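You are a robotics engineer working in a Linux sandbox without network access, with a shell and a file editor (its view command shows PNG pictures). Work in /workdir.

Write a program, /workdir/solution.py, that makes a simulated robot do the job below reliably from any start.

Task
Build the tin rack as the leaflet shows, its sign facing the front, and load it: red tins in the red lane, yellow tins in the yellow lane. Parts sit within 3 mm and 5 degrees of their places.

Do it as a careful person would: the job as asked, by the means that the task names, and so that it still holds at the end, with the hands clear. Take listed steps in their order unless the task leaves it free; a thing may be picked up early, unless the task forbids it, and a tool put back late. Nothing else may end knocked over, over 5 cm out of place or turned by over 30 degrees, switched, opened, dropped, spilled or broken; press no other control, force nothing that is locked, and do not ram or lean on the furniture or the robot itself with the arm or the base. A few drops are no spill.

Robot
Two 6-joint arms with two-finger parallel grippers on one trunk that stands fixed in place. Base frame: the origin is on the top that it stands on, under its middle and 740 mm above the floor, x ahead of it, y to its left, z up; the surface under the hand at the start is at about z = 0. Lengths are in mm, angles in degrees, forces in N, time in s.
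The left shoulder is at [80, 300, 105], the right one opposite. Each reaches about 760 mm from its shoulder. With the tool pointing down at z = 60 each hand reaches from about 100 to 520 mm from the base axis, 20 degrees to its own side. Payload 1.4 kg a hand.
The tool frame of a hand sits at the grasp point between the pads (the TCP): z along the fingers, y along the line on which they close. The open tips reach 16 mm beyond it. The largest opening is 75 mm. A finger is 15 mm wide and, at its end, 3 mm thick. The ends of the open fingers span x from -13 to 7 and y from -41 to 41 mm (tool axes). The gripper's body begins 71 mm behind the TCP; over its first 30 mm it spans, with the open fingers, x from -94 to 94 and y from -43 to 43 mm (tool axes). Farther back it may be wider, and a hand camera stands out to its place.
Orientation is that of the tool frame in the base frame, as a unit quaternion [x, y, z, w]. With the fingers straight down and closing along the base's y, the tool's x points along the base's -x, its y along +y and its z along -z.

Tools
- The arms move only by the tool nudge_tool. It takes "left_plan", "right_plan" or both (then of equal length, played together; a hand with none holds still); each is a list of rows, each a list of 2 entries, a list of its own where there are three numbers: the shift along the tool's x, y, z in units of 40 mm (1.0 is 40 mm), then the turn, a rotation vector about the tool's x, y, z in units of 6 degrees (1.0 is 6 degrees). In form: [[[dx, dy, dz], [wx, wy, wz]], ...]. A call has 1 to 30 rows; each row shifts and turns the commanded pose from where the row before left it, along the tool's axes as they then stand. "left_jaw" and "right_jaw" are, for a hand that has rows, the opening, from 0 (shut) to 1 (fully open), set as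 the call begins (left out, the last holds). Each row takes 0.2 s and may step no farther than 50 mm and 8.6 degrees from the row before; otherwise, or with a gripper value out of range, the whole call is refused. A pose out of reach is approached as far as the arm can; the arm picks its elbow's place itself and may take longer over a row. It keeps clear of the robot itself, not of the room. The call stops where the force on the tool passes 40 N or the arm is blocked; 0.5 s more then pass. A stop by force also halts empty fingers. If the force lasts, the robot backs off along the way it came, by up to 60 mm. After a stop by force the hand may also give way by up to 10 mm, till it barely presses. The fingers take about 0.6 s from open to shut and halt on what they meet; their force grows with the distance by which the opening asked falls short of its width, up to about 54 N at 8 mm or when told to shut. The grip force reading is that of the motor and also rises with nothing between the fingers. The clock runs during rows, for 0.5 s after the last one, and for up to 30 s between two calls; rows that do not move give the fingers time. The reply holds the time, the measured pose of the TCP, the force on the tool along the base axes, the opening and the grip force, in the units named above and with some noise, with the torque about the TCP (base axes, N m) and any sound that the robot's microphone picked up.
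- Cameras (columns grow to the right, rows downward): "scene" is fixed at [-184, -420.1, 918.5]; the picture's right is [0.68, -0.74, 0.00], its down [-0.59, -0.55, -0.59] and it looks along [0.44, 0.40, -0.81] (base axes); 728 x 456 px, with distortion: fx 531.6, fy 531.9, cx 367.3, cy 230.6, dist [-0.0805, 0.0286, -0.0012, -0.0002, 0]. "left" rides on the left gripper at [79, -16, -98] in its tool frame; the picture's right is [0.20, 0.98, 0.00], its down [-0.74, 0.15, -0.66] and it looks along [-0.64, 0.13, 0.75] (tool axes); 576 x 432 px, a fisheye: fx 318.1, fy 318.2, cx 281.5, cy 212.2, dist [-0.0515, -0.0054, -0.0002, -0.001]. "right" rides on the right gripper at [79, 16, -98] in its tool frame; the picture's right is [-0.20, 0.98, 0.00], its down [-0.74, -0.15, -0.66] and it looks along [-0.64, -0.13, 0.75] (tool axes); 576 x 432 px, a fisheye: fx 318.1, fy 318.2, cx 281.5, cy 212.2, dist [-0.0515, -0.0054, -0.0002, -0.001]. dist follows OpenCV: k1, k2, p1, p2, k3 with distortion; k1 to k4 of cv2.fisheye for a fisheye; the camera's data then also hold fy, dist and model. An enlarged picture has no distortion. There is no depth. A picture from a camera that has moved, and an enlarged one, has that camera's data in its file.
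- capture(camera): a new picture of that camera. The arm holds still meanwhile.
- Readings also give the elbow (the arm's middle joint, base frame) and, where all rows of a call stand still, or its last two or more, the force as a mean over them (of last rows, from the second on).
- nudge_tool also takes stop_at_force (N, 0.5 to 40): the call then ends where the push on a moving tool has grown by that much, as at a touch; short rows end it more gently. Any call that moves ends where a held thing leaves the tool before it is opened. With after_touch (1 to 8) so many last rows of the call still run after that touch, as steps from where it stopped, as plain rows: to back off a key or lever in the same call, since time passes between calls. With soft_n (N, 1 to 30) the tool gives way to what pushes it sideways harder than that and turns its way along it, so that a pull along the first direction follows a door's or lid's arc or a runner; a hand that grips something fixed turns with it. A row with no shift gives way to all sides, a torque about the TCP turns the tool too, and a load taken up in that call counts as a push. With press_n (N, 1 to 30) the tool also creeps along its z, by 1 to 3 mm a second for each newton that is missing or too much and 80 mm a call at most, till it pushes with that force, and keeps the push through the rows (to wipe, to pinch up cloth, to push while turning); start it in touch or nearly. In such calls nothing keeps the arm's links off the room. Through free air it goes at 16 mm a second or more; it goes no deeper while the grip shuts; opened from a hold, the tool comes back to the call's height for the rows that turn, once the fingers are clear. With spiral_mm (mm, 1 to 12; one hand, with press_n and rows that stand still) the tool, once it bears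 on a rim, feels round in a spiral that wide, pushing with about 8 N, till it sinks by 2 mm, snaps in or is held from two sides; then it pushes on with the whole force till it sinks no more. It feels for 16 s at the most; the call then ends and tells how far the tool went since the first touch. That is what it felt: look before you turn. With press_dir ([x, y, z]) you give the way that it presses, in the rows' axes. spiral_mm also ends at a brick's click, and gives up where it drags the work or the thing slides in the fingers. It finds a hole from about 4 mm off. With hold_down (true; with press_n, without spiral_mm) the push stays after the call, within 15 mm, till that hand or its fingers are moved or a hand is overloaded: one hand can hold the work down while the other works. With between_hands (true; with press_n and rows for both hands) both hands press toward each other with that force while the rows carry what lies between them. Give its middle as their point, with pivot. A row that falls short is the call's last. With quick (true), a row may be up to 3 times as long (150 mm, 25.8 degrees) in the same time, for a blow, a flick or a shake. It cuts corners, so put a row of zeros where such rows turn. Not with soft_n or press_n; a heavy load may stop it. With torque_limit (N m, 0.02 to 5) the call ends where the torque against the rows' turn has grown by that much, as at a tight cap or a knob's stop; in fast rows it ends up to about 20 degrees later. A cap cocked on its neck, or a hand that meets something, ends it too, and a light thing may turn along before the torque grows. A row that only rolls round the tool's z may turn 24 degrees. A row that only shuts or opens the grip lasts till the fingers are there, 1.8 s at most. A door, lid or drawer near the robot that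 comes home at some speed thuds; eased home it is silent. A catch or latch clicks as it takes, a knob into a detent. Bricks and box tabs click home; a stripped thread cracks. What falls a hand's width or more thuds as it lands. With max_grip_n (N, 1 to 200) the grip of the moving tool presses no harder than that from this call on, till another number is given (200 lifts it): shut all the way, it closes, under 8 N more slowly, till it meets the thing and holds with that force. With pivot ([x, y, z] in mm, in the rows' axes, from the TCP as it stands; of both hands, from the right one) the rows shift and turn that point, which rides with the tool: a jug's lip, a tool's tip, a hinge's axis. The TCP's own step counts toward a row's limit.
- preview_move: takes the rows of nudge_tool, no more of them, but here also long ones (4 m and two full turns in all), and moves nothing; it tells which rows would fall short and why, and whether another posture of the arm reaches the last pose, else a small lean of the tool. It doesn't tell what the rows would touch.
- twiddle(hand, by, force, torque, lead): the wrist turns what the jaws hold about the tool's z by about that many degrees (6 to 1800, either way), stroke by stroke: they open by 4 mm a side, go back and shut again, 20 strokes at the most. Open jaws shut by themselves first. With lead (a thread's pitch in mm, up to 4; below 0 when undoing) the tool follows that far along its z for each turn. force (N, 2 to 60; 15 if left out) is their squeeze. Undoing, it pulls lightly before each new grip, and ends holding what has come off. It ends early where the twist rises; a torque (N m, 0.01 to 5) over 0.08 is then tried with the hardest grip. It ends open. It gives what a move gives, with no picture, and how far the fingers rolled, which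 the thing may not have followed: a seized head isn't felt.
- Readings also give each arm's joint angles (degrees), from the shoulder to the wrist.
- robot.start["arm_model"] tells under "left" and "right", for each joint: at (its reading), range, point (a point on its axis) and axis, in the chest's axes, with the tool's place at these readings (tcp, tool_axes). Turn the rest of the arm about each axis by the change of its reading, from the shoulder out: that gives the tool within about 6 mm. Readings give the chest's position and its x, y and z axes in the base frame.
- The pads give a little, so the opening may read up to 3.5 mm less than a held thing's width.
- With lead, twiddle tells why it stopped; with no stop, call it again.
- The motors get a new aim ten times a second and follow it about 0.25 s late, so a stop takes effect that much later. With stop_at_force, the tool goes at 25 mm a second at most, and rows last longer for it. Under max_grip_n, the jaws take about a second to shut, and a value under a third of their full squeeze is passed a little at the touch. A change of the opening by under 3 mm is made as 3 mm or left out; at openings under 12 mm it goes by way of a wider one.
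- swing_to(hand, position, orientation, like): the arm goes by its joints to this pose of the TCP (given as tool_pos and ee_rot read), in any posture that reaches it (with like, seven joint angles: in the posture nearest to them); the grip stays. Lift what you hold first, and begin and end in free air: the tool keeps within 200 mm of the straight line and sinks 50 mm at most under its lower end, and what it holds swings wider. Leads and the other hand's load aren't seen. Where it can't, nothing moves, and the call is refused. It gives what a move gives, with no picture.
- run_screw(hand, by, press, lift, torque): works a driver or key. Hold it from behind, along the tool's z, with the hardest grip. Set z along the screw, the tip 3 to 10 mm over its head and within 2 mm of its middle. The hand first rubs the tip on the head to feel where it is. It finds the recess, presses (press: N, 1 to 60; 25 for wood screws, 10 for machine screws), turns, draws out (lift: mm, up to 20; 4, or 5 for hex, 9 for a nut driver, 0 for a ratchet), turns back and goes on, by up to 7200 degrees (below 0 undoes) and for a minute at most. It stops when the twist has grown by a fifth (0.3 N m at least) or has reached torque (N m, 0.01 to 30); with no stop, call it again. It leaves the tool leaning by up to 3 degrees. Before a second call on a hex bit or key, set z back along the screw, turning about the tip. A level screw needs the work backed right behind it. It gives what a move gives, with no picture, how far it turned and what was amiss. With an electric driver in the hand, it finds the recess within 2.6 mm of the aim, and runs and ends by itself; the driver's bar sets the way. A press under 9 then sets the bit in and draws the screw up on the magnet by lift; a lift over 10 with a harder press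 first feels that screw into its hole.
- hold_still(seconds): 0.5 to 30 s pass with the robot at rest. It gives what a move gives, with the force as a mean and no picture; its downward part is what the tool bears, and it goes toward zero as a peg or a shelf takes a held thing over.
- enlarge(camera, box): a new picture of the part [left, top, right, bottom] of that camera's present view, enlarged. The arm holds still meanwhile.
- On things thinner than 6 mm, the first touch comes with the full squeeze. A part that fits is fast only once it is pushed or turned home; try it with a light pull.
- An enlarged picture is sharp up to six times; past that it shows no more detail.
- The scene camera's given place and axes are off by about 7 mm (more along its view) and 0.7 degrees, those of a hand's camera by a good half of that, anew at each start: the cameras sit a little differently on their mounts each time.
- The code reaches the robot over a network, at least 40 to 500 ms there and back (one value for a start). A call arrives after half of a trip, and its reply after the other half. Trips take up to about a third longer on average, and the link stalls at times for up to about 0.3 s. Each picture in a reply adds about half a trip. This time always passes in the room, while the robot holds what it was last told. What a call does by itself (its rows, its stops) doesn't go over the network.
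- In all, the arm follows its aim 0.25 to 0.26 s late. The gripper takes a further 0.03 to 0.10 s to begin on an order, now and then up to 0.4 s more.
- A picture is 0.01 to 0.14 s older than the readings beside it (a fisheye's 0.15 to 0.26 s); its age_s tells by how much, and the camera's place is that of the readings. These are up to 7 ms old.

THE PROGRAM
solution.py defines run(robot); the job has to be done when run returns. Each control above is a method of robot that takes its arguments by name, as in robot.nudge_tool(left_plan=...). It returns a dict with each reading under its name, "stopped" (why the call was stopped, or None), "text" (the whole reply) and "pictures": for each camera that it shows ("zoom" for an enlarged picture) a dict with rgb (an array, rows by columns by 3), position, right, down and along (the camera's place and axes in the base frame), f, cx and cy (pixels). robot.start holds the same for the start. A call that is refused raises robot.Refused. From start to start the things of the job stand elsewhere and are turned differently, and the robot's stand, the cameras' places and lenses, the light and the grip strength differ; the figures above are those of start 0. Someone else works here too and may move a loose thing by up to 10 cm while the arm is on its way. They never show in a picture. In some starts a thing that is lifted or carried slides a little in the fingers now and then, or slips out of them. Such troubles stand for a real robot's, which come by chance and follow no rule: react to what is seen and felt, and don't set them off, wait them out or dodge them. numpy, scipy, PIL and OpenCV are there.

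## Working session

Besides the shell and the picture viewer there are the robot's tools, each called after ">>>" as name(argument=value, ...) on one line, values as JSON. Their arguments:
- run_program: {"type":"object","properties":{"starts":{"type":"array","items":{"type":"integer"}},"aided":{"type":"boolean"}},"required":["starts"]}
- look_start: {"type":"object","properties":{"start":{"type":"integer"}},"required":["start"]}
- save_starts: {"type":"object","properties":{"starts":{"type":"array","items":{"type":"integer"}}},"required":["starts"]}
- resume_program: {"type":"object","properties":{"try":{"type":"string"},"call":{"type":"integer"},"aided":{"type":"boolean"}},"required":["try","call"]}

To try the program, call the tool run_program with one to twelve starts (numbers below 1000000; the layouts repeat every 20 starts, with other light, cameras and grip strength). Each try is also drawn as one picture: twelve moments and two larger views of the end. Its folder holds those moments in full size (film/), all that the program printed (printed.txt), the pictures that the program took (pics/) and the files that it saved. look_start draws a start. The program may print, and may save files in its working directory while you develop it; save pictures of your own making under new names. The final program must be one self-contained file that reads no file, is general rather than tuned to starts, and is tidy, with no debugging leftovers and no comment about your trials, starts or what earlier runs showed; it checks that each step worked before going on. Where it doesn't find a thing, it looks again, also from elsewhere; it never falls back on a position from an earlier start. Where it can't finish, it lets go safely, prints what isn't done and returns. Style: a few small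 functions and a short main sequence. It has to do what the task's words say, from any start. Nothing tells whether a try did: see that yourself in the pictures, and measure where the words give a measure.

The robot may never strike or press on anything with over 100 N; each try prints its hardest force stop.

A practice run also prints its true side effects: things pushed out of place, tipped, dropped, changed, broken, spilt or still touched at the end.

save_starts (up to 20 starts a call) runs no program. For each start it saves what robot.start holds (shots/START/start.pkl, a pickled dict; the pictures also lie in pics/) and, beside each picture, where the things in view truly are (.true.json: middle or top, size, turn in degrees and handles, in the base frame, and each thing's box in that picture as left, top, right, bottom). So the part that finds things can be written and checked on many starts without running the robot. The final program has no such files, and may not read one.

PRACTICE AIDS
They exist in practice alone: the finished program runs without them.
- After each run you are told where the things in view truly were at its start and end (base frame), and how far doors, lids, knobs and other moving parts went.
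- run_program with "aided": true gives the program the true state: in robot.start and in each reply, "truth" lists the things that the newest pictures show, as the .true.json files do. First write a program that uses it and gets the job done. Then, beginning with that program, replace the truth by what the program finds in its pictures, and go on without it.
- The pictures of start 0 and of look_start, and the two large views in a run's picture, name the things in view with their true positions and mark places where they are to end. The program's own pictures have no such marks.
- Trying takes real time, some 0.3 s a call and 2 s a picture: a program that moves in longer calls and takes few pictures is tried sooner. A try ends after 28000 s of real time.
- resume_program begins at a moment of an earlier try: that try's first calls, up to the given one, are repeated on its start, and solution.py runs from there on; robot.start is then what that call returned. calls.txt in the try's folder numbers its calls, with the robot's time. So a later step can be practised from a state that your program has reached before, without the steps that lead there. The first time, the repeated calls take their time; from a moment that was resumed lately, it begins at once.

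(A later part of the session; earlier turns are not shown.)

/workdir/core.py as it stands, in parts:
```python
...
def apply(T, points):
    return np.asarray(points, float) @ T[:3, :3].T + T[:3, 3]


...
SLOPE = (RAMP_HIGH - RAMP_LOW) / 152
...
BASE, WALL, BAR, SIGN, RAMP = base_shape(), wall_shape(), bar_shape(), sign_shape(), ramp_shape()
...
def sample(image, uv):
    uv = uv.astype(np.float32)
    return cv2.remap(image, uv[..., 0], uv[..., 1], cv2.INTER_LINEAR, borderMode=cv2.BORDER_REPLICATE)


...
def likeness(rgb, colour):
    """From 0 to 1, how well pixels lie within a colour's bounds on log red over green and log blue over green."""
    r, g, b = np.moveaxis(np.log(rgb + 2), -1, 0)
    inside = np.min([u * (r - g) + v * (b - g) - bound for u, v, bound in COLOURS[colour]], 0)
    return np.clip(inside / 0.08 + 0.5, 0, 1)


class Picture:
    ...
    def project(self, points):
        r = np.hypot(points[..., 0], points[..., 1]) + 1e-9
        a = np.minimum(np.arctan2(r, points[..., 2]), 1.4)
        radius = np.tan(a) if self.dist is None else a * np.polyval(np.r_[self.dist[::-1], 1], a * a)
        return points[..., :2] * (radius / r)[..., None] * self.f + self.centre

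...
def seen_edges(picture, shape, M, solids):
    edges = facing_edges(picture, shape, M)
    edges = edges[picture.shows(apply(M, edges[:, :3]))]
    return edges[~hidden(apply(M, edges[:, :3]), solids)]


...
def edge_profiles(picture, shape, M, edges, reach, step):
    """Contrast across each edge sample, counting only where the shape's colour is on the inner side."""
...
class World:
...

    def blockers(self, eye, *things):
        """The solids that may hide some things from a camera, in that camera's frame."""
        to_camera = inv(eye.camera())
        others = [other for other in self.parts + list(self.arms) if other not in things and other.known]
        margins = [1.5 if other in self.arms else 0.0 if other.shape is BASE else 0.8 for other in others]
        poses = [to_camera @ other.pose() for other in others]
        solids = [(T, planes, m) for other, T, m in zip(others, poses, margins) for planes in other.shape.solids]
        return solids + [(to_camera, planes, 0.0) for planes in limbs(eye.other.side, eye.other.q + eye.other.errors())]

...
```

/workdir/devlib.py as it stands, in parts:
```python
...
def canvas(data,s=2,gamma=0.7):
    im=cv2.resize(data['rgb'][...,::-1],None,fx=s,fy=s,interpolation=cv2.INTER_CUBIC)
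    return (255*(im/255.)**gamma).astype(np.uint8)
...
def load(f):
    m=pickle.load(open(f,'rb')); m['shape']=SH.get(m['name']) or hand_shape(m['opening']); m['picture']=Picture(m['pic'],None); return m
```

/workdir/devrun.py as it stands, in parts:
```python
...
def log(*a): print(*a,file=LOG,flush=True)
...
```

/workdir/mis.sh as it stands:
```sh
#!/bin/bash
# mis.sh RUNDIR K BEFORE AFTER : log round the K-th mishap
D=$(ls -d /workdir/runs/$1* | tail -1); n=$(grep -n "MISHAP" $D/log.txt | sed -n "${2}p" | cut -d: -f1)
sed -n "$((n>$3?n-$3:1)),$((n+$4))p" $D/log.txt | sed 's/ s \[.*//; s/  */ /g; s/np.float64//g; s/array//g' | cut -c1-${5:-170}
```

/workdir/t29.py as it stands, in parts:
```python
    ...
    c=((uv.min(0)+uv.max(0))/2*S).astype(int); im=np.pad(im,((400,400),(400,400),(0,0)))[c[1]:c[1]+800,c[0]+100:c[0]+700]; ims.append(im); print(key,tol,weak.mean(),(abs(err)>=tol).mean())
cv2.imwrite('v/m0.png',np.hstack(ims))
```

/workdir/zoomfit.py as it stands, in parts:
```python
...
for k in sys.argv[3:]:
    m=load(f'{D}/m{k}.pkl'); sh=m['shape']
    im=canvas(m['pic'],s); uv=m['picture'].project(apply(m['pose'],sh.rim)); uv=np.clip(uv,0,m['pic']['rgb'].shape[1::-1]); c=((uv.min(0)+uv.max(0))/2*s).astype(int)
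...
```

View /workdir/v/a.png

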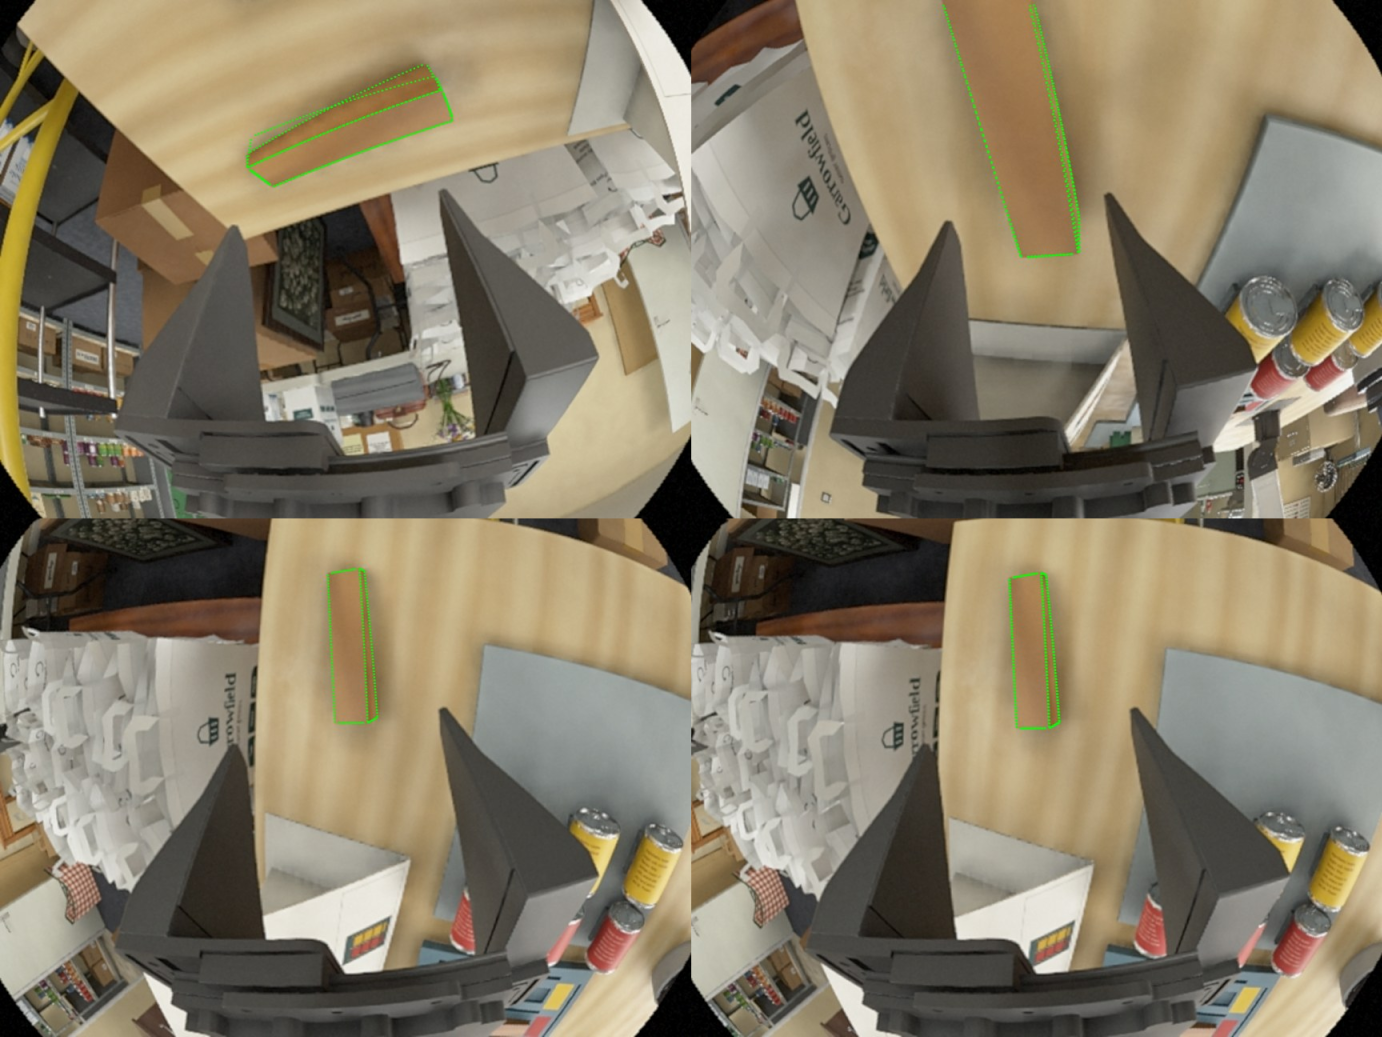

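```bash
cd /workdir; cat > hits.py <<'E'
from devlib import *
# hits.py RUN scale k1 k2 .. : hit (green) / miss (red) samples of stored fits -> v/m0.png
D=glob.glob('/workdir/runs/'+sys.argv[1]+'*')[0]; out=[]; s=float(sys.argv[2]); W,H=int(os.environ.get('W',330)),int(os.environ.get('H',280))
for k in sys.argv[3:]:
    m=load(f'{D}/m{k}.pkl'); sh=m['shape']; p=m['picture']; M=m['pose']
    im=canvas(m['pic'],s); uv=np.clip(p.project(apply(M,sh.rim)),0,m['pic']['rgb'].shape[1::-1]); c=((uv.min(0)+uv.max(0))/2*s).astype(int)
    e=seen_edges(p,sh,M,m['blockers']); off,con,J=edge_profiles(p,sh,M,e,3,0.5)
    inner=con[:,1:-1]; peaks=inner*(inner>=con[:,:-2])*(inner>=con[:,2:]); kk=(peaks*np.exp(-.5*(off[1:-1]/2)**2)).argmax(1)+1
    d=off[kk]; st=peaks.max(1)
    for (u,v),dd,ss in zip(p.project(apply(M,e[:,:3])),d,st): cv2.circle(im,(int((u+.5)*s),int((v+.5)*s)),1,(255,0,0) if ss<2.5 else (0,255,0) if abs(dd)<=1 else (0,0,255),-1)
    im=cv2.copyMakeBorder(im,700,700,700,700,0); out.append(im[c[1]+700-H:c[1]+700+H,c[0]+700-W:c[0]+700+W])
if len(out)>2 and len(out)%2: out.append(out[0]*0)
cv2.imwrite('v/m0.png',np.hstack(out) if len(out)<3 else np.vstack([np.hstack(out[:len(out)//2]),np.hstack(out[len(out)//2:])]))
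E
H=330 python3 hits.py 039_start68 3.5 044_0 045_0
```

```text
(no output)
```

View /workdir/v/m0.png

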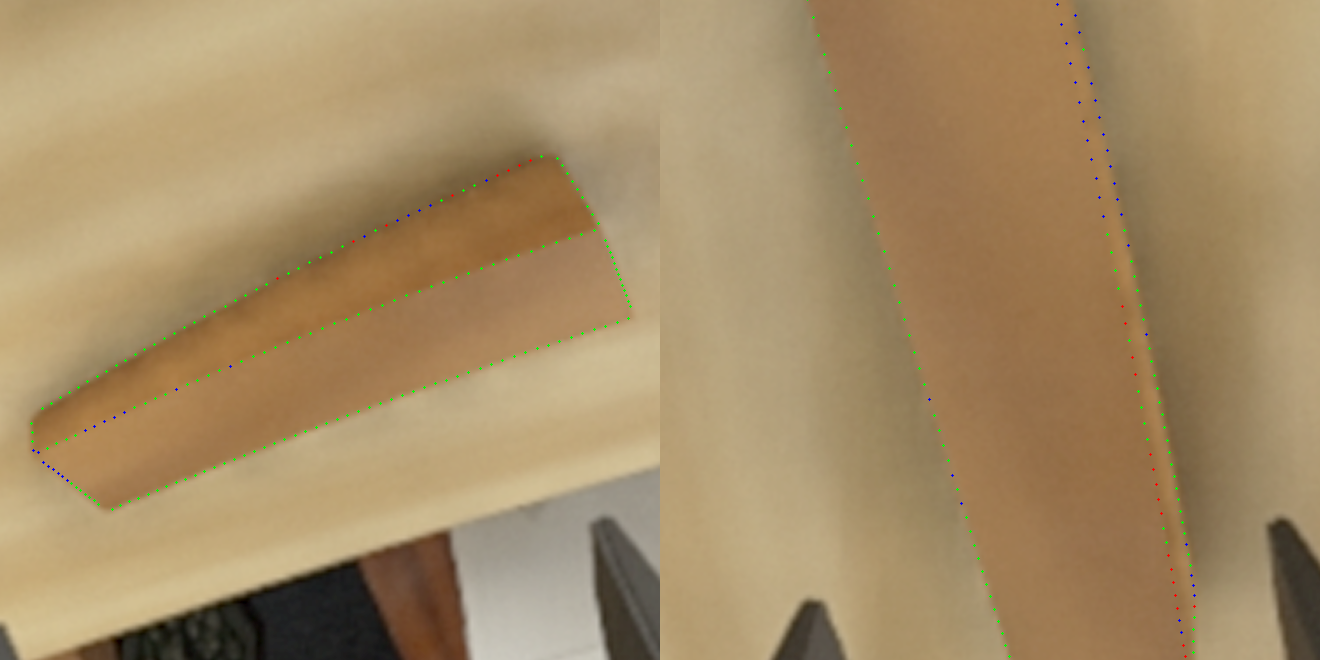

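```bash
cd /workdir; cat > t32.py <<'E'
from devlib import *
for k in ('045_0','044_0'):
    m=load(f'runs/039_start68/m{k}.pkl'); p=m['picture']; M=m['pose']
    pts=apply(M,[(x,y,24+SLOPE*x) for x in (-60,-20,20,60) for y in (-14,14)]+[(x,y,0) for x in (-40,40) for y in (-25,25)])
    c=sample(p.image,p.project(pts)[None])[0]; L=np.log(c+2)
    print(np.c_[c,L[:,0]-L[:,1],L[:,2]-L[:,1],likeness(c,'brown')].round(2))
    e=seen_edges(p,RAMP,M,m['blockers']); off,con,J=edge_profiles(p,RAMP,M,e,3,0.5); print(np.percentile(con.max(1),[5,20,40,60,80]))
    off,con,J=edge_profiles(p,RAMP,M,e,12,0.5); print('median',np.median(con))
E
python3 t32.py
```

```text
[[119.49  80.66  48.39   0.39  -0.5    1.  ]
 [141.14  96.72  51.06   0.37  -0.62   0.15]
 [126.4   86.55  50.16   0.37  -0.53   0.67]
 [128.11  86.36  46.87   0.39  -0.59   0.51]
 [133.    90.67  51.09   0.38  -0.56   0.57]
 [117.93  76.81  40.1    0.42  -0.63   0.72]
 [127.26  88.24  50.22   0.36  -0.55   0.41]
 [119.18  80.22  47.66   0.39  -0.5    1.  ]
 [119.24  95.38  62.32   0.22  -0.41   0.  ]
 [134.68 108.03  67.95   0.22  -0.45   0.  ]
 [133.08  91.69  50.93   0.37  -0.57   0.36]
 [104.53  80.44  48.78   0.26  -0.48   0.  ]]
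[1.28 2.53 3.54 4.92 6.07]
median 0.3529632
[[131.99  87.39  47.94   0.4   -0.58   0.78]
 [156.54 107.15  55.15   0.37  -0.65   0.03]
 [131.93  88.84  46.74   0.39  -0.62   0.35]
 [139.19  92.4   48.04   0.4   -0.63   0.46]
 [142.35  97.95  54.63   0.37  -0.57   0.4 ]
 [127.12  83.29  45.1    0.41  -0.59   0.84]
 [148.67 106.69  64.66   0.33  -0.49   0.33]
 [127.84  88.72  54.92   0.36  -0.47   0.86]
 [133.55  88.58  46.29   0.4   -0.63   0.5 ]
 [142.04 116.43  73.94   0.2   -0.44   0.  ]
 [127.49  86.77  51.62   0.38  -0.5    0.88]
 [111.25  85.58  49.07   0.26  -0.54   0.  ]]
[ 1.81  3.15  5.2   8.23 11.84]
median 0.5873747
```

```bash
cd /workdir; D=runs/039_start69; a=$(grep -n "== checkpoint 7 " $D/log.txt | cut -d: -f1); b=$(grep -n "== checkpoint 7m2 " $D/log.txt | cut -d: -f1); sed -n "${a},${b}p" $D/log.txt | grep -v " base \|^hover" | sed 's/ s \[.*//; s/  */ /g; s/np.float64//g; s/array//g' | cut -c1-150 | tail -75
```

```text
 o182 l sign 0.95/0.48/60 d [ 0.24 0.06 0.46 -1.08 0.37 -0.12]
#351 582s l 5 p [219.9 85.5 64.3] f [0. 0. 2.] q [ 57 4 113 58 88 -34] g 2.2 
#352 584s l 5 p [220. 86.2 64.1] f [ 1. -0. 2.] q [ 57 4 114 58 88 -34] g 2.2 
 o185 r sign 0.94/0.85/33 d [-0.11 0.11 -1.54 -0.05 1.21 0.08]
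 o186 l sign 0.98/0.66/60 d [-0.12 0. 0.18 -0.03 0.14 -0.05]
change 1.71
#355 587s l 5 p [219.1 86.1 65.2] f [-0. 1. 1.] q [ 57 3 114 57 87 -34] g 2.2 
#356 588s l 5 p [219.6 86.4 65.4] f [0. 0. 1.] q [ 57 3 114 57 87 -34] g 2.2 
entry (0, 0) [ 5.59 -0.21 11.94 0.03 -5.04 -0.13] lean 0.0
#357 590s l 5 p [219. 87.1 56. ] f [ 0. -0. 5.] q [ 57 4 116 55 87 -35] g 2.2 
lag 2.5 2.5 3.5
#358 592s l 2 p [219.2 87.3 55.8] f [ 1. -1. 5.] q [ 57 4 116 55 87 -35] g 2.2 
lag 2.3 3.8 3.9
#359 593s l 2 p [219.3 87.5 55.5] f [-1. 0. 5.] q [ 57 4 116 55 87 -35] g 2.2 
lag 2.0 5.0 4.1
#360 594s l 2 p [219.4 87.8 55.5] f [-1. -0. 6.] q [ 57 4 116 55 87 -34] g 2.2 
lag 2.0 6.5 5.2
#361 595s l 2 p [219.6 88. 55.3] f [-2. -0. 7.] q [ 57 4 116 55 87 -34] g 2.2 
#362 597s l 5 p [222.1 94.8 55.5] f [ 0. -4. 1.] q [ 55 2 118 54 87 -36] g 2.2 
lag 2.0 2.0 0.3
#363 598s l 2 p [222.8 94.4 53.9] f [-0. -1. 2.] q [ 55 2 118 54 87 -36] g 2.2 
#364 600s l 5 p [220.8 89.2 48.1] f [-1. 4. -0.] q [ 58 7 114 56 90 -33] g 2.2 
#365 602s l 2 p [220.8 88.8 45.2] f [1. 0. 1.] q [ 58 8 114 56 90 -33] g 2.2 
felt [ 0.2 0.65 -0.65 0.14 -0.11 0.12] -0.5
 o189 r sign 0.00/0.00/0 d [ 0. 0. 0. -0. -0. 0.]
 o190 l sign 1.00/1.00/40 d [-0.21 -0.01 0.19 0.02 0.29 0. ]
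 o191 r sign 0.00/0.00/0 d [ 0. 0. 0. -0. -0. 0.]
 o192 l sign 1.00/1.00/40 d [-0.47 0. -0.33 0.02 0.93 0.02]
 o193 r sign 0.00/0.00/0 d [-0. 0. 0. 0. 0. 0.]
doubt (5, 0, 10, 0, 4, 0) left 0.5 against 0.55 True
 o193 r sign 0.82/0.55/22 d [ 37.42 0.04 -15.59 0. 0.44 -0. ]
 o194 l sign 0.64/0.57/11 d [ 0.25 -0.01 -0.81 0. -0.7 -0.01]
doubt (10, 0, 15, 0, 20, 0) right 0.67 against 0.55 True
 o194 l sign 1.00/1.00/40 d [-0.48 0.01 -0.34 0.02 0.94 0.02]
 o195 r sign 0.00/0.00/0 d [-0. -0. 0. -0. -0. 0.]
doubt (10, 0, 15, 0, 20, 0) left 0.5 against 0.67 True
seen [ 38.17 0.1 -16.83 0.15 0.31 0.09] -16.4
#368 606s l 3 {'left_jaw': 0.2} p [218.5 89.4 45.1] f [ 0. -1. 0.] q [ 58 8 115 56 90 -33] g 13.1 
#369 607s l 5 p [218.8 88.2 99.2] f [-0. 0. -2.] q [ 58 5 105 68 90 -32] g 13.1 
 o198 r sign 0.86/0.62/22 d [ 0.06 0.11 -0.14 -0.01 -0.06 -0.06]
 o199 l sign 0.91/0.21/47 d [ 1.22 1.68 1.73 -0.45 -0.01 -0.28]
home? True [ 38.23 0.2 -16.96 0.14 0.25 0.03] 38.4 -16.6
grip sign -0.21 [26. 0. 32.46] [-0.42 0. -0.91] [0. 1. 0.] [ 0. -111.85 13. 0. 0. 0. ] left
watch 8.35 [ 18.45 3.94 64.16 71.33 31.96 100.45]
#373 612s r 5 {'right_jaw': 1.0} p [ 427.6 -122.9 336.3] f [-2. -1. -2.] q [ 18 4 65 71 58 -101] g 74.9 
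#375 614s l 5 {'left_jaw': 0.3} p [211.2 -14.9 85.7] f [-2. 4. -1.] q [ 71 37 68 85 99 -18] g 25.0 
 o200 l sign 0.65/0.35/82 d [ 0.08 0.9 0.59 -0.02 0.02 -0.14]
 o200 l sign 0.75/0.58/88 d [ -0.41 -11.4 -0.42 0.96 0.16 -0.02]
doubt (6, 6, 3, 3, 3, 5) left 0.69 against 0.6 True
#377 617s l 5 p [210.2 -9.5 80.4] f [ 0. -6. 18.] q [ 73 39 69 87 104 -17] g 25.3 
 o201 l sign 0.59/0.32/90 d [ 0.38 -0.83 -0.43 0.07 -0.25 -0.02]
 o201 l sign 0.73/0.49/70 d [ 0.05 -6. 0.02 0.52 -0.05 0.03]
doubt (6, 6, 3, 3, 3, 5) left 0.65 against 0.55 True
#379 620s l 4 p [212.4 -7.4 82. ] f [-0. -2. 3.] q [ 74 38 71 85 108 -16] g 25.0 stopped in row 4 (left hand): the force on the tool passed its limit 
SYNC stopped in row 4 (left hand): the force on the tool passed its limit at 40 N (the readings are from after the stop); the commanded pose is now th
MISHAP stopped in row 4 (left hand): the force on the tool passed its limit at 40 N (the readings are from after the stop); the commanded pose is now 
== checkpoint 7m1 call 379 real 929 {'nudg': 439, 'prev': 51, 'capt': 191, 'enla': 81}
#380 622s l 4 p [209.2 -6.3 101. ] f [ 0. -3. 1.] q [ 74 33 73 84 107 -16] g 25.0 stops so far: 1, the hardest at 40 N
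home? True [ 38.09 -16.52 -17.42 1.68 0.29 0.07] 42.2 -16.9
grip sign -0.15 [-26. 0. 32.12] [-0.57 0. -0.82] [0. 1. 0.] [ 0. -111.85 13. 0. 0. 0. ] left
watch 8.84 [18.19 20.73 60.92 79.8 24.92 52.64]
#382 626s r 10 {'right_jaw': 1.0} p [ 423.7 -137.8 210.4] f [-3. -1. -3.] q [ 18 20 62 79 65 -53] g 74.9 stops so far: 1, the hardest at 40 N
#384 628s l 4 {'left_jaw': 0.3} p [194.2 25.7 72.2] f [0. 1. 1.] q [ 72 34 80 85 102 -14] g 25.0 stops so far: 1, the hardest at 40 N
 o202 l sign 0.64/0.43/156 d [1.73 0.97 3.91 0.08 2.5 0.14]
 o202 l sign 0.80/0.57/110 d [-17.92 7.93 -0.86 9.03 -0.88 -0.37]
doubt (6, 6, 3, 3, 3, 5) left 0.72 against 0.62 True
#386 631s l 6 p [195.2 68.6 44.2] f [-0. -2. 3.] q [ 73 36 90 83 109 -10] g 25.0 stops so far: 1, the hardest at 40 N
 o203 l sign 0.68/0.29/158 d [-2.71 -1.56 3.42 -0.05 -0.73 -0.05]
 o203 l sign 0.87/0.71/68 d [-5.21 2.21 1.07 5.26 -0.39 0.09]
doubt (6, 6, 3, 3, 3, 5) left 0.82 against 0.55 False
#388 634s l 4 p [196.6 74.8 35.3] f [-6. -7. 11.] q [ 74 32 97 76 114 -6] g 25.0 stops so far: 1, the hardest at 40 N
#389 636s l 3 {'left_jaw': 0.0} p [200. 81.5 25.4] f [ 0. -1. 1.] q [ 74 34 98 75 114 -6] g 0.0 stops so far: 1, the hardest at 40 N
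#390 637s l 3 {'left_jaw': 0.3} p [188.1 83.2 22.9] f [-7. -3. 6.] q [ 74 34 98 76 111 -6] g 24.6 stops so far: 1, the hardest at 40 N
MISHAP the sign is not between the fingers
== checkpoint 7m2 call 390 real 955 {'nudg': 455, 'prev': 52, 'capt': 197, 'enla': 81}
```

```bash
cd /workdir
echo 61; ./mis.sh 039_start61 1 12 8 140 | grep -v " base "; echo 63; ./mis.sh 039_start63 1 14 10 140| grep -v " base "; echo 63b;  ./mis.sh 039_start63 2 24 6 140| grep -v " base \| wall \| cross "; echo 65; ./mis.sh 039_start65 1 8 6 140; echo 91; ./mis.sh 039_start91 1 7 4 140;  ./mis.sh 039_start91 2 7 4 220
```

```text
61
== checkpoint 5 call 230 real 515 {'nudg': 231, 'prev': 22, 'capt': 114, 'enla': 51}
home? True [-269.45 -93.55 -58.89 0.1 0.06 75.07] 345.1 -58.8
grip cross bar 0.88 [-26. 0. 32.27] [ 0.26 0. -0.97] [0. 1. 0.] [ 0. 101.5 68. 0. 0. 0. ] left
watch 2.76 [ 44.78 5.95 66.52 81.9 14.81 -66.11]
#232 384s r 24 {'right_jaw': 1.0} p [248.2 -0.3 284.9] f [-2. -1. -2.] q [45 6 68 81 76 66] g 75.1 
#234 388s l 15 {'left_jaw': 0.4} p [281.1 393.2 105.1] f [2. 0. 2.] q [-23 -14 121 56 82 -28] g 28.2 
 o116 l cross bar 0.92/0.65/135 d [-0.78 0.16 -0.31 0.05 0.05 -0.06]
#236 390s l 5 p [286.9 398.6 65.9] f [0. 1. 1.] q [-24 -11 128 47 83 -28] g 28.2 
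 o117 l cross bar 0.92/0.31/142 d [-0.6 -1.12 -1. -0.1 0.23 -0.08]
#238 393s l 3 p [292.1 396.4 42.8] f [-2. 0. -1.] q [-22 -9 131 41 83 -27] g 28.2 
#239 394s l 3 {'left_jaw': 0.0} p [291.9 396. 42.5] f [-0. -0. 0.] q [-22 -8 131 41 83 -27] g 18.4 
#240 396s l 3 {'left_jaw': 0.4} p [291.9 396. 42.5] f [0. 0. 0.] q [-22 -8 131 41 83 -27] g 28.2 
MISHAP the cross bar is not between the fingers
== checkpoint 5m1 call 240 real 530 {'nudg': 240, 'prev': 24, 'capt': 118, 'enla': 51}
#241 398s l 4 p [289. 393.6 71.6] f [ 0. 1. -1.] q [-22 -11 126 49 83 -27] g 28.2 
#243 402s r 12 p [ 343.9 -305.1 169.8] f [-0. 0. 1.] q [-1 11 82 84 90 0] g 75.1 
#245 406s l 17 {'left_jaw': 1.0} p [244.7 390.1 211. ] f [-0. -0. -2.] q [-55 -21 108 82 66 48] g 74.5 
 o118 l cross bar 0.94/0.67/167 d [ 0.85 0.46 -0.06 0.05 0.01 0.03]
home? True [-270.12 -90.95 -58.83 0.11 0.07 75.16] 345.9 -58.8
grip cross bar 0.86 [-26. 0. 32.27] [ 0.26 0. -0.97] [0. 1. 0.] [ 0. 101.5 68. 0. 0. 0. ] left
watch 2.2 [ 57.29 10.92 64.16 78.07 -0.14 -69.24]
63
#90 154s r 5 p [335.4 172.1 60.6] f [3. 5. 1.] q [ 65 55 40 64 118 54] g 33.3 
hover 1.15 [-0.19 -0.27 0.79 -0.57 0.32 0.13]
#91 156s r 5 p [335.2 174.3 71.6] f [1. 3. 0.] q [ 65 56 37 66 119 54] g 33.3 
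hover 4.1 [ 0.12 0.15 -2.26 1.43 -0.34 -0.11]
#92 158s r 5 p [333.7 172.9 56.8] f [2. 4. 0.] q [ 65 56 40 64 118 54] g 33.3 
hover 2.42 [-0.02 0.18 0.71 -0.55 0.39 0.07]
 o042 l ramp 0.70/0.20/140 d [ 0.44 0.16 -0.46 -0.03 0.08 -0.03]
 o043 r ramp 0.85/0.18/104 d [ 0.76 -0.41 -1.47 -0.22 0.34 0.15]
 o044 l ramp 0.70/0.20/140 d [ 0.45 0.16 -0.47 -0.04 0.08 -0.02]
 o045 r ramp 0.83/0.17/105 d [ 0.78 -0.41 -1.5 -0.2 0.36 0.15]
 o046 l ramp 0.70/0.20/139 d [ 0.45 0.16 -0.46 -0.05 0.09 -0.03]
 o047 r ramp 0.83/0.17/105 d [ 0.8 -0.41 -1.5 -0.2 0.36 0.15]
MISHAP the ramp in the hand can't be made out
== checkpoint 0m1 call 94 real 307 {'nudg': 95, 'prev': 22, 'capt': 52, 'enla': 11}
#95 163s r 3 p [333.4 169.3 85.6] f [-1. -4. -3.] q [ 65 56 33 71 118 54] g 33.3 
home? True [-2.2 -3.05 34.47 -0.06 0.22 0.34] 4.2 34.8
watch 3.8 [ 30.12 -10.75 103.46 75.14 -39.4 -90.88]
#97 165s l 5 {'left_jaw': 1.0} p [326.6 370.6 186. ] f [-1. -2. -2.] q [-30 -11 104 75 50 -91] g 75.0 
#99 166s r 2 p [335.2 171. 85.1] f [-0. 1. -0.] q [ 65 56 33 70 118 54] g 33.3 
 o050 l ramp 0.87/0.51/166 d [ 0.48 -0.18 -1.31 -0.36 -0.19 0.07]
 o051 r ramp 0.89/0.21/102 d [ 0.42 -0.27 -0.1 -0.29 0.18 0.15]
63b
 o216 r sign 0.97/0.92/68 d [ 0.25 0.34 -0.17 -0.03 0.68 0.19]
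 o217 l sign 0.99/0.43/90 d [-0.69 0.27 -0.04 -0.12 0.15 -0.08]
home? True [-0.4 0.37 1.59 0.37 0.46 0.14] 0.7 2.2
== checkpoint 8 call 376 real 862 {'nudg': 394, 'prev': 35, 'capt': 169, 'enla': 81}
home? True [251.79 134.16 -24.67 -0.09 -0.21 177.65] 371.9 -24.9
grip red tin 0.85 [ 6. 0. -2.5] [-0.42 0. -0.91] [ 0. -1. 0.] [-40. -31. 63.8 0. 0. 0. ] right
#378 545s l 14 p [346.5 397.6 170.6] f [-2. -0. -2.] q [-16 14 78 85 90 -19] g 13.2 
#380 547s r 7 {'right_jaw': 1.0} p [ 418.7 -102.4 87.9] f [-2. -1. -0.] q [ 24 26 81 64 65 -66] g 75.0 
 o218 r red tin 0.88/0.67/110 d [ 5.07 3.6 -3.1 0.47 0.19 0.75]
#382 549s r 5 p [417.2 -81.2 53.3] f [-2. -1. 1.] q [ 27 28 85 56 66 -65] g 75.0 
 o219 r red tin 0.81/0.61/108 d [ 0.07 1.11 -0.64 0.17 -0.01 -0.11]
#384 551s r 3 p [414.8 -71.7 33. ] f [ 1. -0. 2.] q [ 28 30 87 52 66 -63] g 75.0 
#385 552s r 3 {'right_jaw': 0.0} p [415.6 -72.5 32.3] f [-1. -0. -0.] q [ 28 30 88 52 66 -63] g 52.4 
#386 554s r 6 p [414.9 -74. 74.4] f [-1. 0. -3.] q [ 28 29 79 62 66 -64] g 52.4 
#388 558s r 13 p [279.1 156.3 128. ] f [-2. -4. -3.] q [ 60 35 62 54 68 -30] g 52.4 
 o220 r red tin 0.85/0.73/104 d [ 3. -0.34 1.08 -0. 3.46 -0.07]
MISHAP the red tin has turned in the fingers
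== checkpoint 8m1 call 389 real 888 {'nudg': 408, 'prev': 37, 'capt': 175, 'enla': 81}
home? True [ 9.11 15.11 66.25 -0.79 13.1 0.49] 22.2 74.9
#391 560s r 3 p [286.4 165.5 130.5] f [ 2. 3. -1.] q [ 63 33 64 49 79 -30] g 52.4 
65
 o169 l base 0.86/0.52/133 d [-0.16 -0.52 0.57 -0.03 -0.05 0.06]
 o170 r sign 0.97/0.90/39 d [ 0.05 -0. -0.17 0.02 -0.11 -0. ]
 o171 l sign 0.95/0.57/40 d [-0.19 0.01 0.3 -0. 0.25 0.01]
seen [ 0.16 -0.02 -0.83 0.25 -0.29 -0.11] -0.5
#338 446s l 3 {'left_jaw': 0.2} p [191.9 88.7 44.7] f [-0. 1. 0.] q [ 61 8 115 58 88 -25] g 13.0 
#339 447s l 5 p [192. 88.7 99.5] f [ 0. 1. -2.] q [ 61 5 105 71 88 -25] g 13.0 
 o172 r base 0.81/0.25/138 d [-0.12 -0.42 -0.01 -0.04 0.02 0.01]
 o172 r base 0.72/0.29/176 d [-0.05 -3.56 0. 0. 0. -0.08]
MISHAP the rack is not where it was
== checkpoint 7m1 call 340 real 731 {'nudg': 323, 'prev': 33, 'capt': 162, 'enla': 71}
#341 450s l 4 p [192.2 88.2 131.9] f [ 0. 1. -2.] q [ 61 4 98 78 88 -25] g 13.0 
#343 454s r 15 p [ 337.9 -296.4 171.9] f [-2. -0. -1.] q [ 0 10 83 85 89 -1] g 75.1 
#345 457s l 12 {'left_jaw': 1.0} p [232.6 126.3 218.3] f [ 1. -1. 0.] q [ 72 -18 106 80 115 -82] g 74.8 
 o173 l base 0.97/0.92/237 d [ 0.23 1. 0.91 0.08 -0.16 0.03]
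home? True [ 0.16 -0.02 -0.83 0.25 -0.29 -0.11] 0.3 -0.5
91
 o038 r ramp 0.94/0.55/108 d [ 0.17 -0.47 -0.19 -0.17 -0.11 0.1 ]
home? True [ 0.91 -0.3 -0.35 -0.52 -0.16 0.1 ] 1.0 0.0
== checkpoint 1 call 120 real 301 {'nudg': 135, 'prev': 20, 'capt': 56, 'enla': 8}
home? True [-177.47 -123.97 -16.46 0.09 1.3 76.81] 260.4 -15.0
#122 196s r 13 {'right_jaw': 1.0} p [ 117.9 -115.7 143.3] f [1. 1. 2.] q [ 70 -14 112 79 99 53] g 74.9 
 o039 r ramp 0.24/0.17/186 d [ 3.76 5.3 0.8 -0.04 1.05 3.21]
 o039 r ramp 0.69/0.43/189 d [ -2.43 -14.91 1.58 -0.68 -1.88 10.4 ]
MISHAP the ramp is not where it was
== checkpoint 1m1 call 123 real 308 {'nudg': 137, 'prev': 21, 'capt': 59, 'enla': 8}
#125 200s r 5 {'right_jaw': 1.0} p [ 160.4 -133. 154.1] f [ 0. 2. -1.] q [ 40 -14 112 80 79 44] g 74.9 
 o040 r ramp 0.10/0.03/189 d [-0.45 2.38 -1.54 0.27 -0.05 0.06]
 o040 r ramp 0.88/0.68/189 d [-0.69 15.45 1. -1.52 0.92 11.6 ]
watch 3.1 [ 53.61 -62.91 136.96 47. -8.76 73.41]
#255 371s l 13 {'left_jaw': 0.4} p [245.1 290.8 97.5] f [ 1. -1. 2.] q [ 2 -34 135 54 89 1] g 28.1 
 o114 l cross bar 0.92/0.81/143 d [ 1.2 -0.38 -0.28 0.01 0.01 -0.24]
#257 372s l 5 p [254.1 292.1 74.3] f [ 0. -1. 2.] q [ 1 -30 138 48 88 0] g 28.1 left hand out of reach, approached as far as the arm can: row 3 (row 3: the arm would meet the robot's body; short by 6.0 mm and 0.0 degrees
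 o115 l cross bar 0.93/0.79/151 d [ 0.21 -0.16 -0.58 -0.06 0.02 -0.03]
#259 374s l 3 p [254. 292.1 74.1] f [ 0. -1. 1.] q [ 1 -30 138 48 88 0] g 28.1 left hand out of reach, approached as far as the arm can: row 1 (row 1: the arm would meet the robot's body; short by 23.0 mm and 0.0 degrees
SYNC None [ 0.09 -21.23 145.51 32.68 -2.49 -1.17] [ 0.67 1.82 1.7 -3.69 -0.49 -0.58] [ -1.02 -29.84 138.55 48.08 -1.6 -0.29]
MISHAP the arm fell short of its aim
== checkpoint 5m1 call 259 real 559 {'nudg': 261, 'prev': 30, 'capt': 120, 'enla': 43}
home? True [-245.55 -127.85 -59.44 0.07 -0. 89.26] 346.9 -59.1
grip cross bar 0.86 [-26. 0. 32.46] [ 0.42 0. -0.91] [0. 1. 0.] [ 0. 101.5 68. 0. 0. 0. ] left
watch 2.27 [ 55.89 -10.36 92.4 62.84 -1.05 -67.02]
```

```bash
cd /workdir; D=runs/039_start70; a=$(grep -n "== checkpoint 4 " $D/log.txt | cut -d: -f1); b=$(grep -n "== checkpoint 5 " $D/log.txt | cut -d: -f1); sed -n "${a},${b}p" $D/log.txt | grep "^grip\|^watch\|^entry\|^felt\|^seen\|MISHAP\|home\|doubt" | sed 's/ s \[.*//; s/  */ /g' | cut -c1-120; ./sm.sh 039_start69 | sed -n 2,5p | cut -c1-700
```

```text
home? True [ 63.5 496.09 -3.65 0.08 -0.06 -6.1 ] 511.3 -3.7
grip wall 1.0 [ 5. 0. 41.97] [ 0.17 0. -0.98] [0. 1. 0.] [80. 9.5 13. 0. 0. 90. ] left
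watch 2.43 [ -5.24 -21.44 104.92 81.65 37.97 67.75]
doubt (5, 0, 10, 0, 4, 0) right 0.92 against 0.62 True
entry (0, 0) [ 5.55 0.58 14.2 0.1 -4.02 -0.03] lean -0.0
felt [ 0.32 -2.91 9.22 -0.87 -0.57 -0.49] 10.3
entry (1.5, 1.2) [ 6.8 0.57 11.36 0.04 -3.86 0.08] lean 0.0
felt [ 4.03 -3.54 9.25 -1.24 -0.88 -0.29] 10.9
entry (-1.5, -1.2) [ 4.4 -1.88 12.35 -0.17 -4.25 0.04] lean 0.0
felt [ 3.44 -2.97 12.51 -0.42 -4.26 -0.42] 20.3
entry (1.5, -1.2) [ 6.68 -1.08 12.02 0.02 -3.81 -0.04] lean 0.0
felt [ 7.16 -2.74 10.68 -0.62 -4.26 -0.4 ] 18.5
entry (-1.5, 1.2) [ 4.01 1.09 12.87 -0.19 -4.09 -0.08] lean 0.0
felt [-1.28 -1.96 8.49 -0.77 -0.32 -0.33] 9.1
entry (3.0, 2.4) [ 8.04 2.61 8.74 0.16 -3.79 0.03] lean 0.0
felt [ 5.18 -2.58 10.94 -1.46 -1.24 -0.17] 13.3
entry (-3.0, -2.4) [ 1.8 -2.13 10.39 0.06 -3.99 0.01] lean 0.0
felt [ 1.63 -3.53 12.19 -0.54 -4.31 -0.36] 20.1
entry (3.0, -2.4) [ 8.47 -2.78 12.51 -0.27 -4. 0.27] lean -0.0
felt [ 6.77 -5.03 12.73 -0.84 -4.2 -0.44] 20.4
entry (-3.0, 2.4) [ 2.33 2.63 12.45 0.22 -4.03 -0.1 ] lean 0.0
felt [ 2.15 1.44 12.34 -0.59 -4.27 -0.36] 20.2
MISHAP the wall doesn't go in
home? True [ 3.9 -3.48 48.58 -2.08 -5.22 -0.56] 5.5 58.2
watch 2.98 [ -5.28 -20.95 104.39 81.51 37.85 67.24]
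doubt (5, 0, 10, 0, 4, 0) right 0.83 against 0.31 False
entry (0, 0) [ 7.4 -2.5 15.53 -0.76 -4.47 -0.08] lean 0.0
felt [-0.22 0.68 2.27 -0.31 -0.35 0.04] 2.9
seen [-0.81 0.16 0.4 -0.11 -0.02 -0.11] 0.4
home? True [-0.64 0.17 -0.59 0.05 -0.16 0.01] 0.9 -0.3

0@43/160s <o014r ramp 0.60/0.33 [3,4,0,-2,-2,1]> NOTE ends 1 [10.11 1.52 0.69] ramp 0.4 w2.71 NOTE ends -1 [23.22 0.88 -0.08] ramp 0.75 w2.59 <o027r ramp 0.68/0.07 [0,-1,0,0,0,0]> <o029r ramp 0.69/0.07 [0,-1,0,0,0,0]> <o030l ramp 0.69/0.15 [0,0,-1,0,0,0]> <o031r ramp 0.68/0.07 [0,-1,0,0,0,0]> <o032l ramp 0.69/0.15 [0,0,-1,0,0,0]> c2.06 F0.2 <o040r ramp 0.67/0.07 [0,0,0,0,0,0]> <o042r ramp 0.64/0.05 [0,0,0,0,0,0]> <o044r ramp 0.64/0.05 [0,0,0,0,0,0]> S0.1 H1.2/0.8
1@99/311s <o050r ramp 0.58/0.46 [0,-2,-1,1,-1,1]> MISHAP the ramp is not where it was
1m1@104/322s <o052r ramp 0.67/0.50 [3,0,1,1,-2,2]> MISHAP the ramp is not where it was
```

```bash
cd /workdir; D=runs/039_start70; a=$(grep -n "== checkpoint 4 " $D/log.txt | cut -d: -f1); sed -n "$((a+14)),$((a+85))p" $D/log.txt | sed 's/ s \[.*//; s/  */ /g' | cut -c1-130; grep -n "^ *2\(38\|39\|40\)\b" runs/039_start61/calls.txt | cut -c1-300
```

```text
#195 278s l 20 p [339.8 -89.1 99.5] f [-3. 5. -2.] q [52 46 46 78 98 58] g 5.0 
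 o093 r base 0.79/0.54/388 d [ 3.67 -0.38 -4.35 -0.4 -0.41 -0.13]
 o094 l base 0.99/0.92/130 d [ 2.59 -1.56 1.98 0.15 -0.45 -0.14]
 o095 r wall 0.60/0.27/201 d [-1.33 -0.35 -4.21 0.12 -1.23 -0. ]
 o096 l wall 0.73/0.47/70 d [ 0. -1.21 -2.53 0.89 -1.19 0.29]
 o097 r wall 0.96/0.91/211 d [ -1.23 -0.78 -11.57 -0.3 -1.25 -0.02]
 o098 l wall 0.94/0.80/70 d [-0. 0.06 -0.05 0.1 0.03 0.09]
doubt (5, 0, 10, 0, 4, 0) right 0.92 against 0.62 True
#198 281s l 5 p [342.2 -87.5 87.6] f [ 3. -3. 1.] q [52 48 45 78 97 58] g 5.0 
hover 4.26 [ 0.18 0.66 0.13 0.31 -0.01 0.13]
#199 283s l 5 p [341.1 -89. 90.6] f [ 3. -3. -0.] q [52 47 45 78 98 58] g 5.0 
hover 2.31 [-0.1 0.52 -0.28 0.5 0.15 0.02]
#200 284s l 5 p [343.2 -89.8 95.3] f [ 3. -3. 1.] q [52 47 45 77 97 58] g 5.0 
hover 1.48 [ 0.1 -0.17 -0.06 -0.07 0. 0.12]
#201 286s l 5 p [342.2 -89.5 92.5] f [ 3. -3. -0.] q [52 47 46 77 97 58] g 5.0 
hover 0.53 [ 0.04 -0.16 0.54 -0.37 -0.06 -0.02]
 o099 r base 0.86/0.56/327 d [-0.08 -0.06 -0.09 -0.04 -0. 0.03]
 o100 l base 0.90/0.61/105 d [ 0.52 -0.06 1.12 0.12 -0.14 -0.12]
 o101 r wall 0.87/0.71/211 d [-0.19 -0.07 -0.07 -0.03 0.01 0. ]
 o102 l wall 0.89/0.76/70 d [-0.1 -0. 0.18 -0.04 0.01 0. ]
change 1.12
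#204 288s l 5 p [342.4 -90.4 92.6] f [ 2. -5. 0.] q [52 47 45 78 97 58] g 5.0 
hover 1.19 [ 0. 0.45 -0.31 0.09 -0.03 -0.13]
#205 290s l 5 p [342.7 -89.8 95.7] f [ 3. -4. 0.] q [52 47 44 78 97 58] g 5.0 
hover 0.85 [ 0.08 0.56 -1.22 0.9 -0.01 0.13]
#206 292s l 5 p [341.5 -90.6 96.1] f [ 3. -4. -0.] q [52 46 46 77 97 58] g 5.0 
hover 1.52 [-0.12 -0.66 0.92 -0.75 0.02 -0.18]
#207 293s l 5 p [342.2 -89.3 96.5] f [ 3. -3. 2.] q [52 47 44 78 97 58] g 5.0 
hover 1.1 [ 0.03 0.26 -0.87 0.78 0.07 -0.06]
entry (0, 0) [ 5.55 0.58 14.2 0.1 -4.02 -0.03] lean -0.0
#208 295s l 5 p [341. -90.8 82.7] f [ 2. -2. 1.] q [52 46 49 74 97 58] g 5.0 
#209 297s l 5 p [334.7 -91.5 83.4] f [ 4. -4. 2.] q [53 44 52 73 98 59] g 5.0 
#210 298s l 5 p [341. -91.4 82.9] f [-4. 4. -2.] q [51 48 46 76 94 57] g 5.0 
lag 6.3 6.3 -3.3
#211 299s l 2 p [341.2 -91.5 82.9] f [-2. 1. 1.] q [51 48 46 76 94 57] g 5.0 
lag 6.3 9.1 -0.8
#212 300s l 2 p [341.2 -91.7 82.4] f [-5. 4. 0.] q [51 48 46 77 94 57] g 5.0 
lag 5.8 11.4 -1.6
felt [ 0.32 -2.91 9.22 -0.87 -0.57 -0.49] 10.3
#213 302s l 6 p [344. -88. 93.] f [ 3. -4. 1.] q [52 46 46 77 97 57] g 5.0 
hover 0.59 [ 0.07 -0.41 0.75 -0.63 -0.1 -0.01]
 o103 r base 0.87/0.56/329 d [-0.2 -0.03 -0.06 -0.05 0.01 0.04]
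 o104 l base 0.98/0.85/128 d [ 1.23 -0.35 1.59 0.18 -0.26 -0.09]
 o105 r wall 0.90/0.79/210 d [-0.4 -0.16 0.36 -0.04 -0.03 -0.03]
 o106 l wall 0.90/0.80/70 d [-0.03 -0.01 0.05 -0.01 0.01 0. ]
change 1.1
#216 304s l 5 p [343.6 -88.1 92.1] f [ 4. -4. 1.] q [52 47 46 77 97 58] g 5.0 
hover 1.47 [ 0.01 0.11 0.37 -0.14 0.05 0.19]
#217 306s l 5 p [344. -89.2 94. ] f [ 3. -3. 2.] q [52 47 45 78 97 58] g 5.0 
hover 0.77 [ 0.01 0.41 -0.59 0.32 -0.09 0.08]
entry (1.5, 1.2) [ 6.8 0.57 11.36 0.04 -3.86 0.08] lean 0.0
#218 308s l 5 p [344.3 -90. 85. ] f [ 3. -4. 0.] q [52 46 49 74 97 58] g 5.0 
lag 2.3 2.3 -1.4
#219 309s l 2 p [344.2 -89.8 80.5] f [ 2. -1. 1.] q [52 46 50 74 97 57] g 5.0 
#220 310s l 5 p [334.7 -91.2 85.4] f [ 2. -4. 1.] q [53 44 52 73 98 59] g 5.0 
lag 2.7 2.7 -0.8
#221 312s l 2 p [334.9 -91.3 81.7] f [ 1. -1. 2.] q [53 44 53 72 98 59] g 5.0 
#222 313s l 5 p [344.2 -91.5 83.9] f [-3. 4. -2.] q [51 48 46 76 94 56] g 5.0 
lag 7.5 7.5 -3.4
#223 314s l 2 p [344.6 -91.7 83.3] f [-3. 3. -1.] q [51 48 46 76 94 56] g 5.0 
lag 6.9 9.7 -3.1
#224 315s l 2 p [345.1 -91.5 82.6] f [-3. 4. -2.] q [51 48 45 76 94 56] g 5.0 
lag 6.2 11.8 -3.3
felt [ 4.03 -3.54 9.25 -1.24 -0.88 -0.29] 10.9
#225 317s l 6 p [340.3 -91.4 94.2] f [-2. 1. -2.] q [52 46 46 77 97 58] g 5.0 
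hover 1.46 [-0.07 -0.77 1.16 -0.87 -0.17 -0.02]
#226 319s l 5 p [341.7 -90.1 91.5] f [ 5. -4. 1.] q [52 47 44 78 97 58] g 5.0 
hover 1.2 [ 0.1 0.14 0.09 -0.02 0.01 -0.05]
#227 320s l 5 p [341.6 -90.5 92.4] f [ 3. -5. 2.] q [52 48 44 78 98 58] g 5.0 
hover 0.93 [ 0.03 0.49 -0.75 0.58 0.09 0.13]
 o107 r base 0.87/0.56/325 d [-0.08 -0.01 -0.02 -0.03 0.01 0.03]
 o108 l base 0.95/0.77/133 d [ 1.25 -0.46 1.91 0.2 -0.29 -0.08]
238:238 393.0 s nudge_tool
239:239 394.5 s nudge_tool
240:240 396.0 s nudge_tool
```

```bash
cd /workdir; ./mis.sh 039_start91 2 6 22 420 | grep -v " base "; grep -h "out of reach" runs/03[4-9]*/log.txt | sed 's/  */ /g' | cut -c1-330 | head
```

```text
#255 371s l 13 {'left_jaw': 0.4} p [245.1 290.8 97.5] f [ 1. -1. 2.] q [ 2 -34 135 54 89 1] g 28.1 
 o114 l cross bar 0.92/0.81/143 d [ 1.2 -0.38 -0.28 0.01 0.01 -0.24]
#257 372s l 5 p [254.1 292.1 74.3] f [ 0. -1. 2.] q [ 1 -30 138 48 88 0] g 28.1 left hand out of reach, approached as far as the arm can: row 3 (row 3: the arm would meet the robot's body; short by 6.0 mm and 0.0 degrees)
 o115 l cross bar 0.93/0.79/151 d [ 0.21 -0.16 -0.58 -0.06 0.02 -0.03]
#259 374s l 3 p [254. 292.1 74.1] f [ 0. -1. 1.] q [ 1 -30 138 48 88 0] g 28.1 left hand out of reach, approached as far as the arm can: row 1 (row 1: the arm would meet the robot's body; short by 23.0 mm and 0.0 degrees)
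SYNC None [ 0.09 -21.23 145.51 32.68 -2.49 -1.17] [ 0.67 1.82 1.7 -3.69 -0.49 -0.58] [ -1.02 -29.84 138.55 48.08 -1.6 -0.29]
MISHAP the arm fell short of its aim
== checkpoint 5m1 call 259 real 559 {'nudg': 261, 'prev': 30, 'capt': 120, 'enla': 43}
home? True [-245.55 -127.85 -59.44 0.07 -0. 89.26] 346.9 -59.1
grip cross bar 0.86 [-26. 0. 32.46] [ 0.42 0. -0.91] [0. 1. 0.] [ 0. 101.5 68. 0. 0. 0. ] left
watch 2.27 [ 55.89 -10.36 92.4 62.84 -1.05 -67.02]
#261 380s r 21 {'right_jaw': 1.0} p [215.8 -6.3 250.5] f [-0. -2. -2.] q [ 56 -11 93 63 91 67] g 74.9 
#263 381s l 2 {'left_jaw': 0.4} p [244.9 291.9 88.3] f [ 0. -1. -1.] q [ 1 -33 137 53 88 0] g 28.1 
 o116 l cross bar 0.93/0.21/147 d [ 1.04 0.37 0.05 0.03 -0.07 0.04]
 o116 l cross bar 0.93/0.21/147 d [ 1.04 0.37 0.05 0.03 -0.07 0.04]
#265 384s l 5 p [264.4 292.1 59. ] f [-0. -2. 2.] q [ 1 -26 140 43 88 -1] g 28.1 
 o117 l cross bar 0.93/0.79/153 d [ 0.45 0.17 -0.44 0.02 -0.03 -0.02]
#267 385s l 3 p [273.4 292.4 38.9] f [-0. -1. 1.] q [ 1 -23 143 36 88 -1] g 28.1 
#268 386s l 3 {'left_jaw': 0.0} p [273.7 292.5 38.1] f [-1. -0. 0.] q [ 1 -23 143 36 88 0] g 5.0 
#269 388s l 3 p [272.3 291.9 57.8] f [ 0. 0. -1.] q [ 1 -25 140 42 88 0] g 5.0 
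rise [-1.43 -0.61 19.65]
#270 389s l 4 p [271.7 291.9 85.1] f [ 1. -1. -2.] q [ 1 -26 134 48 88 0] g 5.0 
#272 394s l 16 p [428.9 78.6 154.2] f [-6. 2. -3.] q [ 27 32 56 80 66 -61] g 5.0 
 o118 r wall 0.93/0.40/188 d [ 0.06 -0.07 0.61 -1.25 0.11 -0.08]
 o118 r wall 0.93/0.79/215 d [-0.12 -0.01 -0.09 -0.15 -0.02 0.01]
 o118 r wall 0.88/0.03/131 d [-0.2 -0.29 0.26 0.31 -0.02 -0.01]
 o119 l wall 0.00/0.00/0 d [ 0. -0. 0. -0. -0. -0.]
#102 185s l 5 p [300.7 1.7 106.4] f [ 0. 0. -17.] q [43 35 65 84 82 53] g 44.6 left hand out of reach, approached as far as the arm can: row 1 (row 1: joint 4 at its end (1 is at the shoulder); short by 10.0 mm and 3.0 degrees)
#103 186s l 5 p [300.2 1. 113.3] f [ -2. 1. -19.] q [42 34 65 84 82 54] g 44.6 left hand out of reach, approached as far as the arm can: row 1 (row 1: joint 4 at its end (1 is at the shoulder); short by 12.0 mm and 2.0 degrees)
#257 372s l 5 p [254.1 292.1 74.3] f [ 0. -1. 2.] q [ 1 -30 138 48 88 0] g 28.1 left hand out of reach, approached as far as the arm can: row 3 (row 3: the arm would meet the robot's body; short by 6.0 mm and 0.0 degrees)
#259 374s l 3 p [254. 292.1 74.1] f [ 0. -1. 1.] q [ 1 -30 138 48 88 0] g 28.1 left hand out of reach, approached as far as the arm can: row 1 (row 1: the arm would meet the robot's body; short by 23.0 mm and 0.0 degrees)
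```

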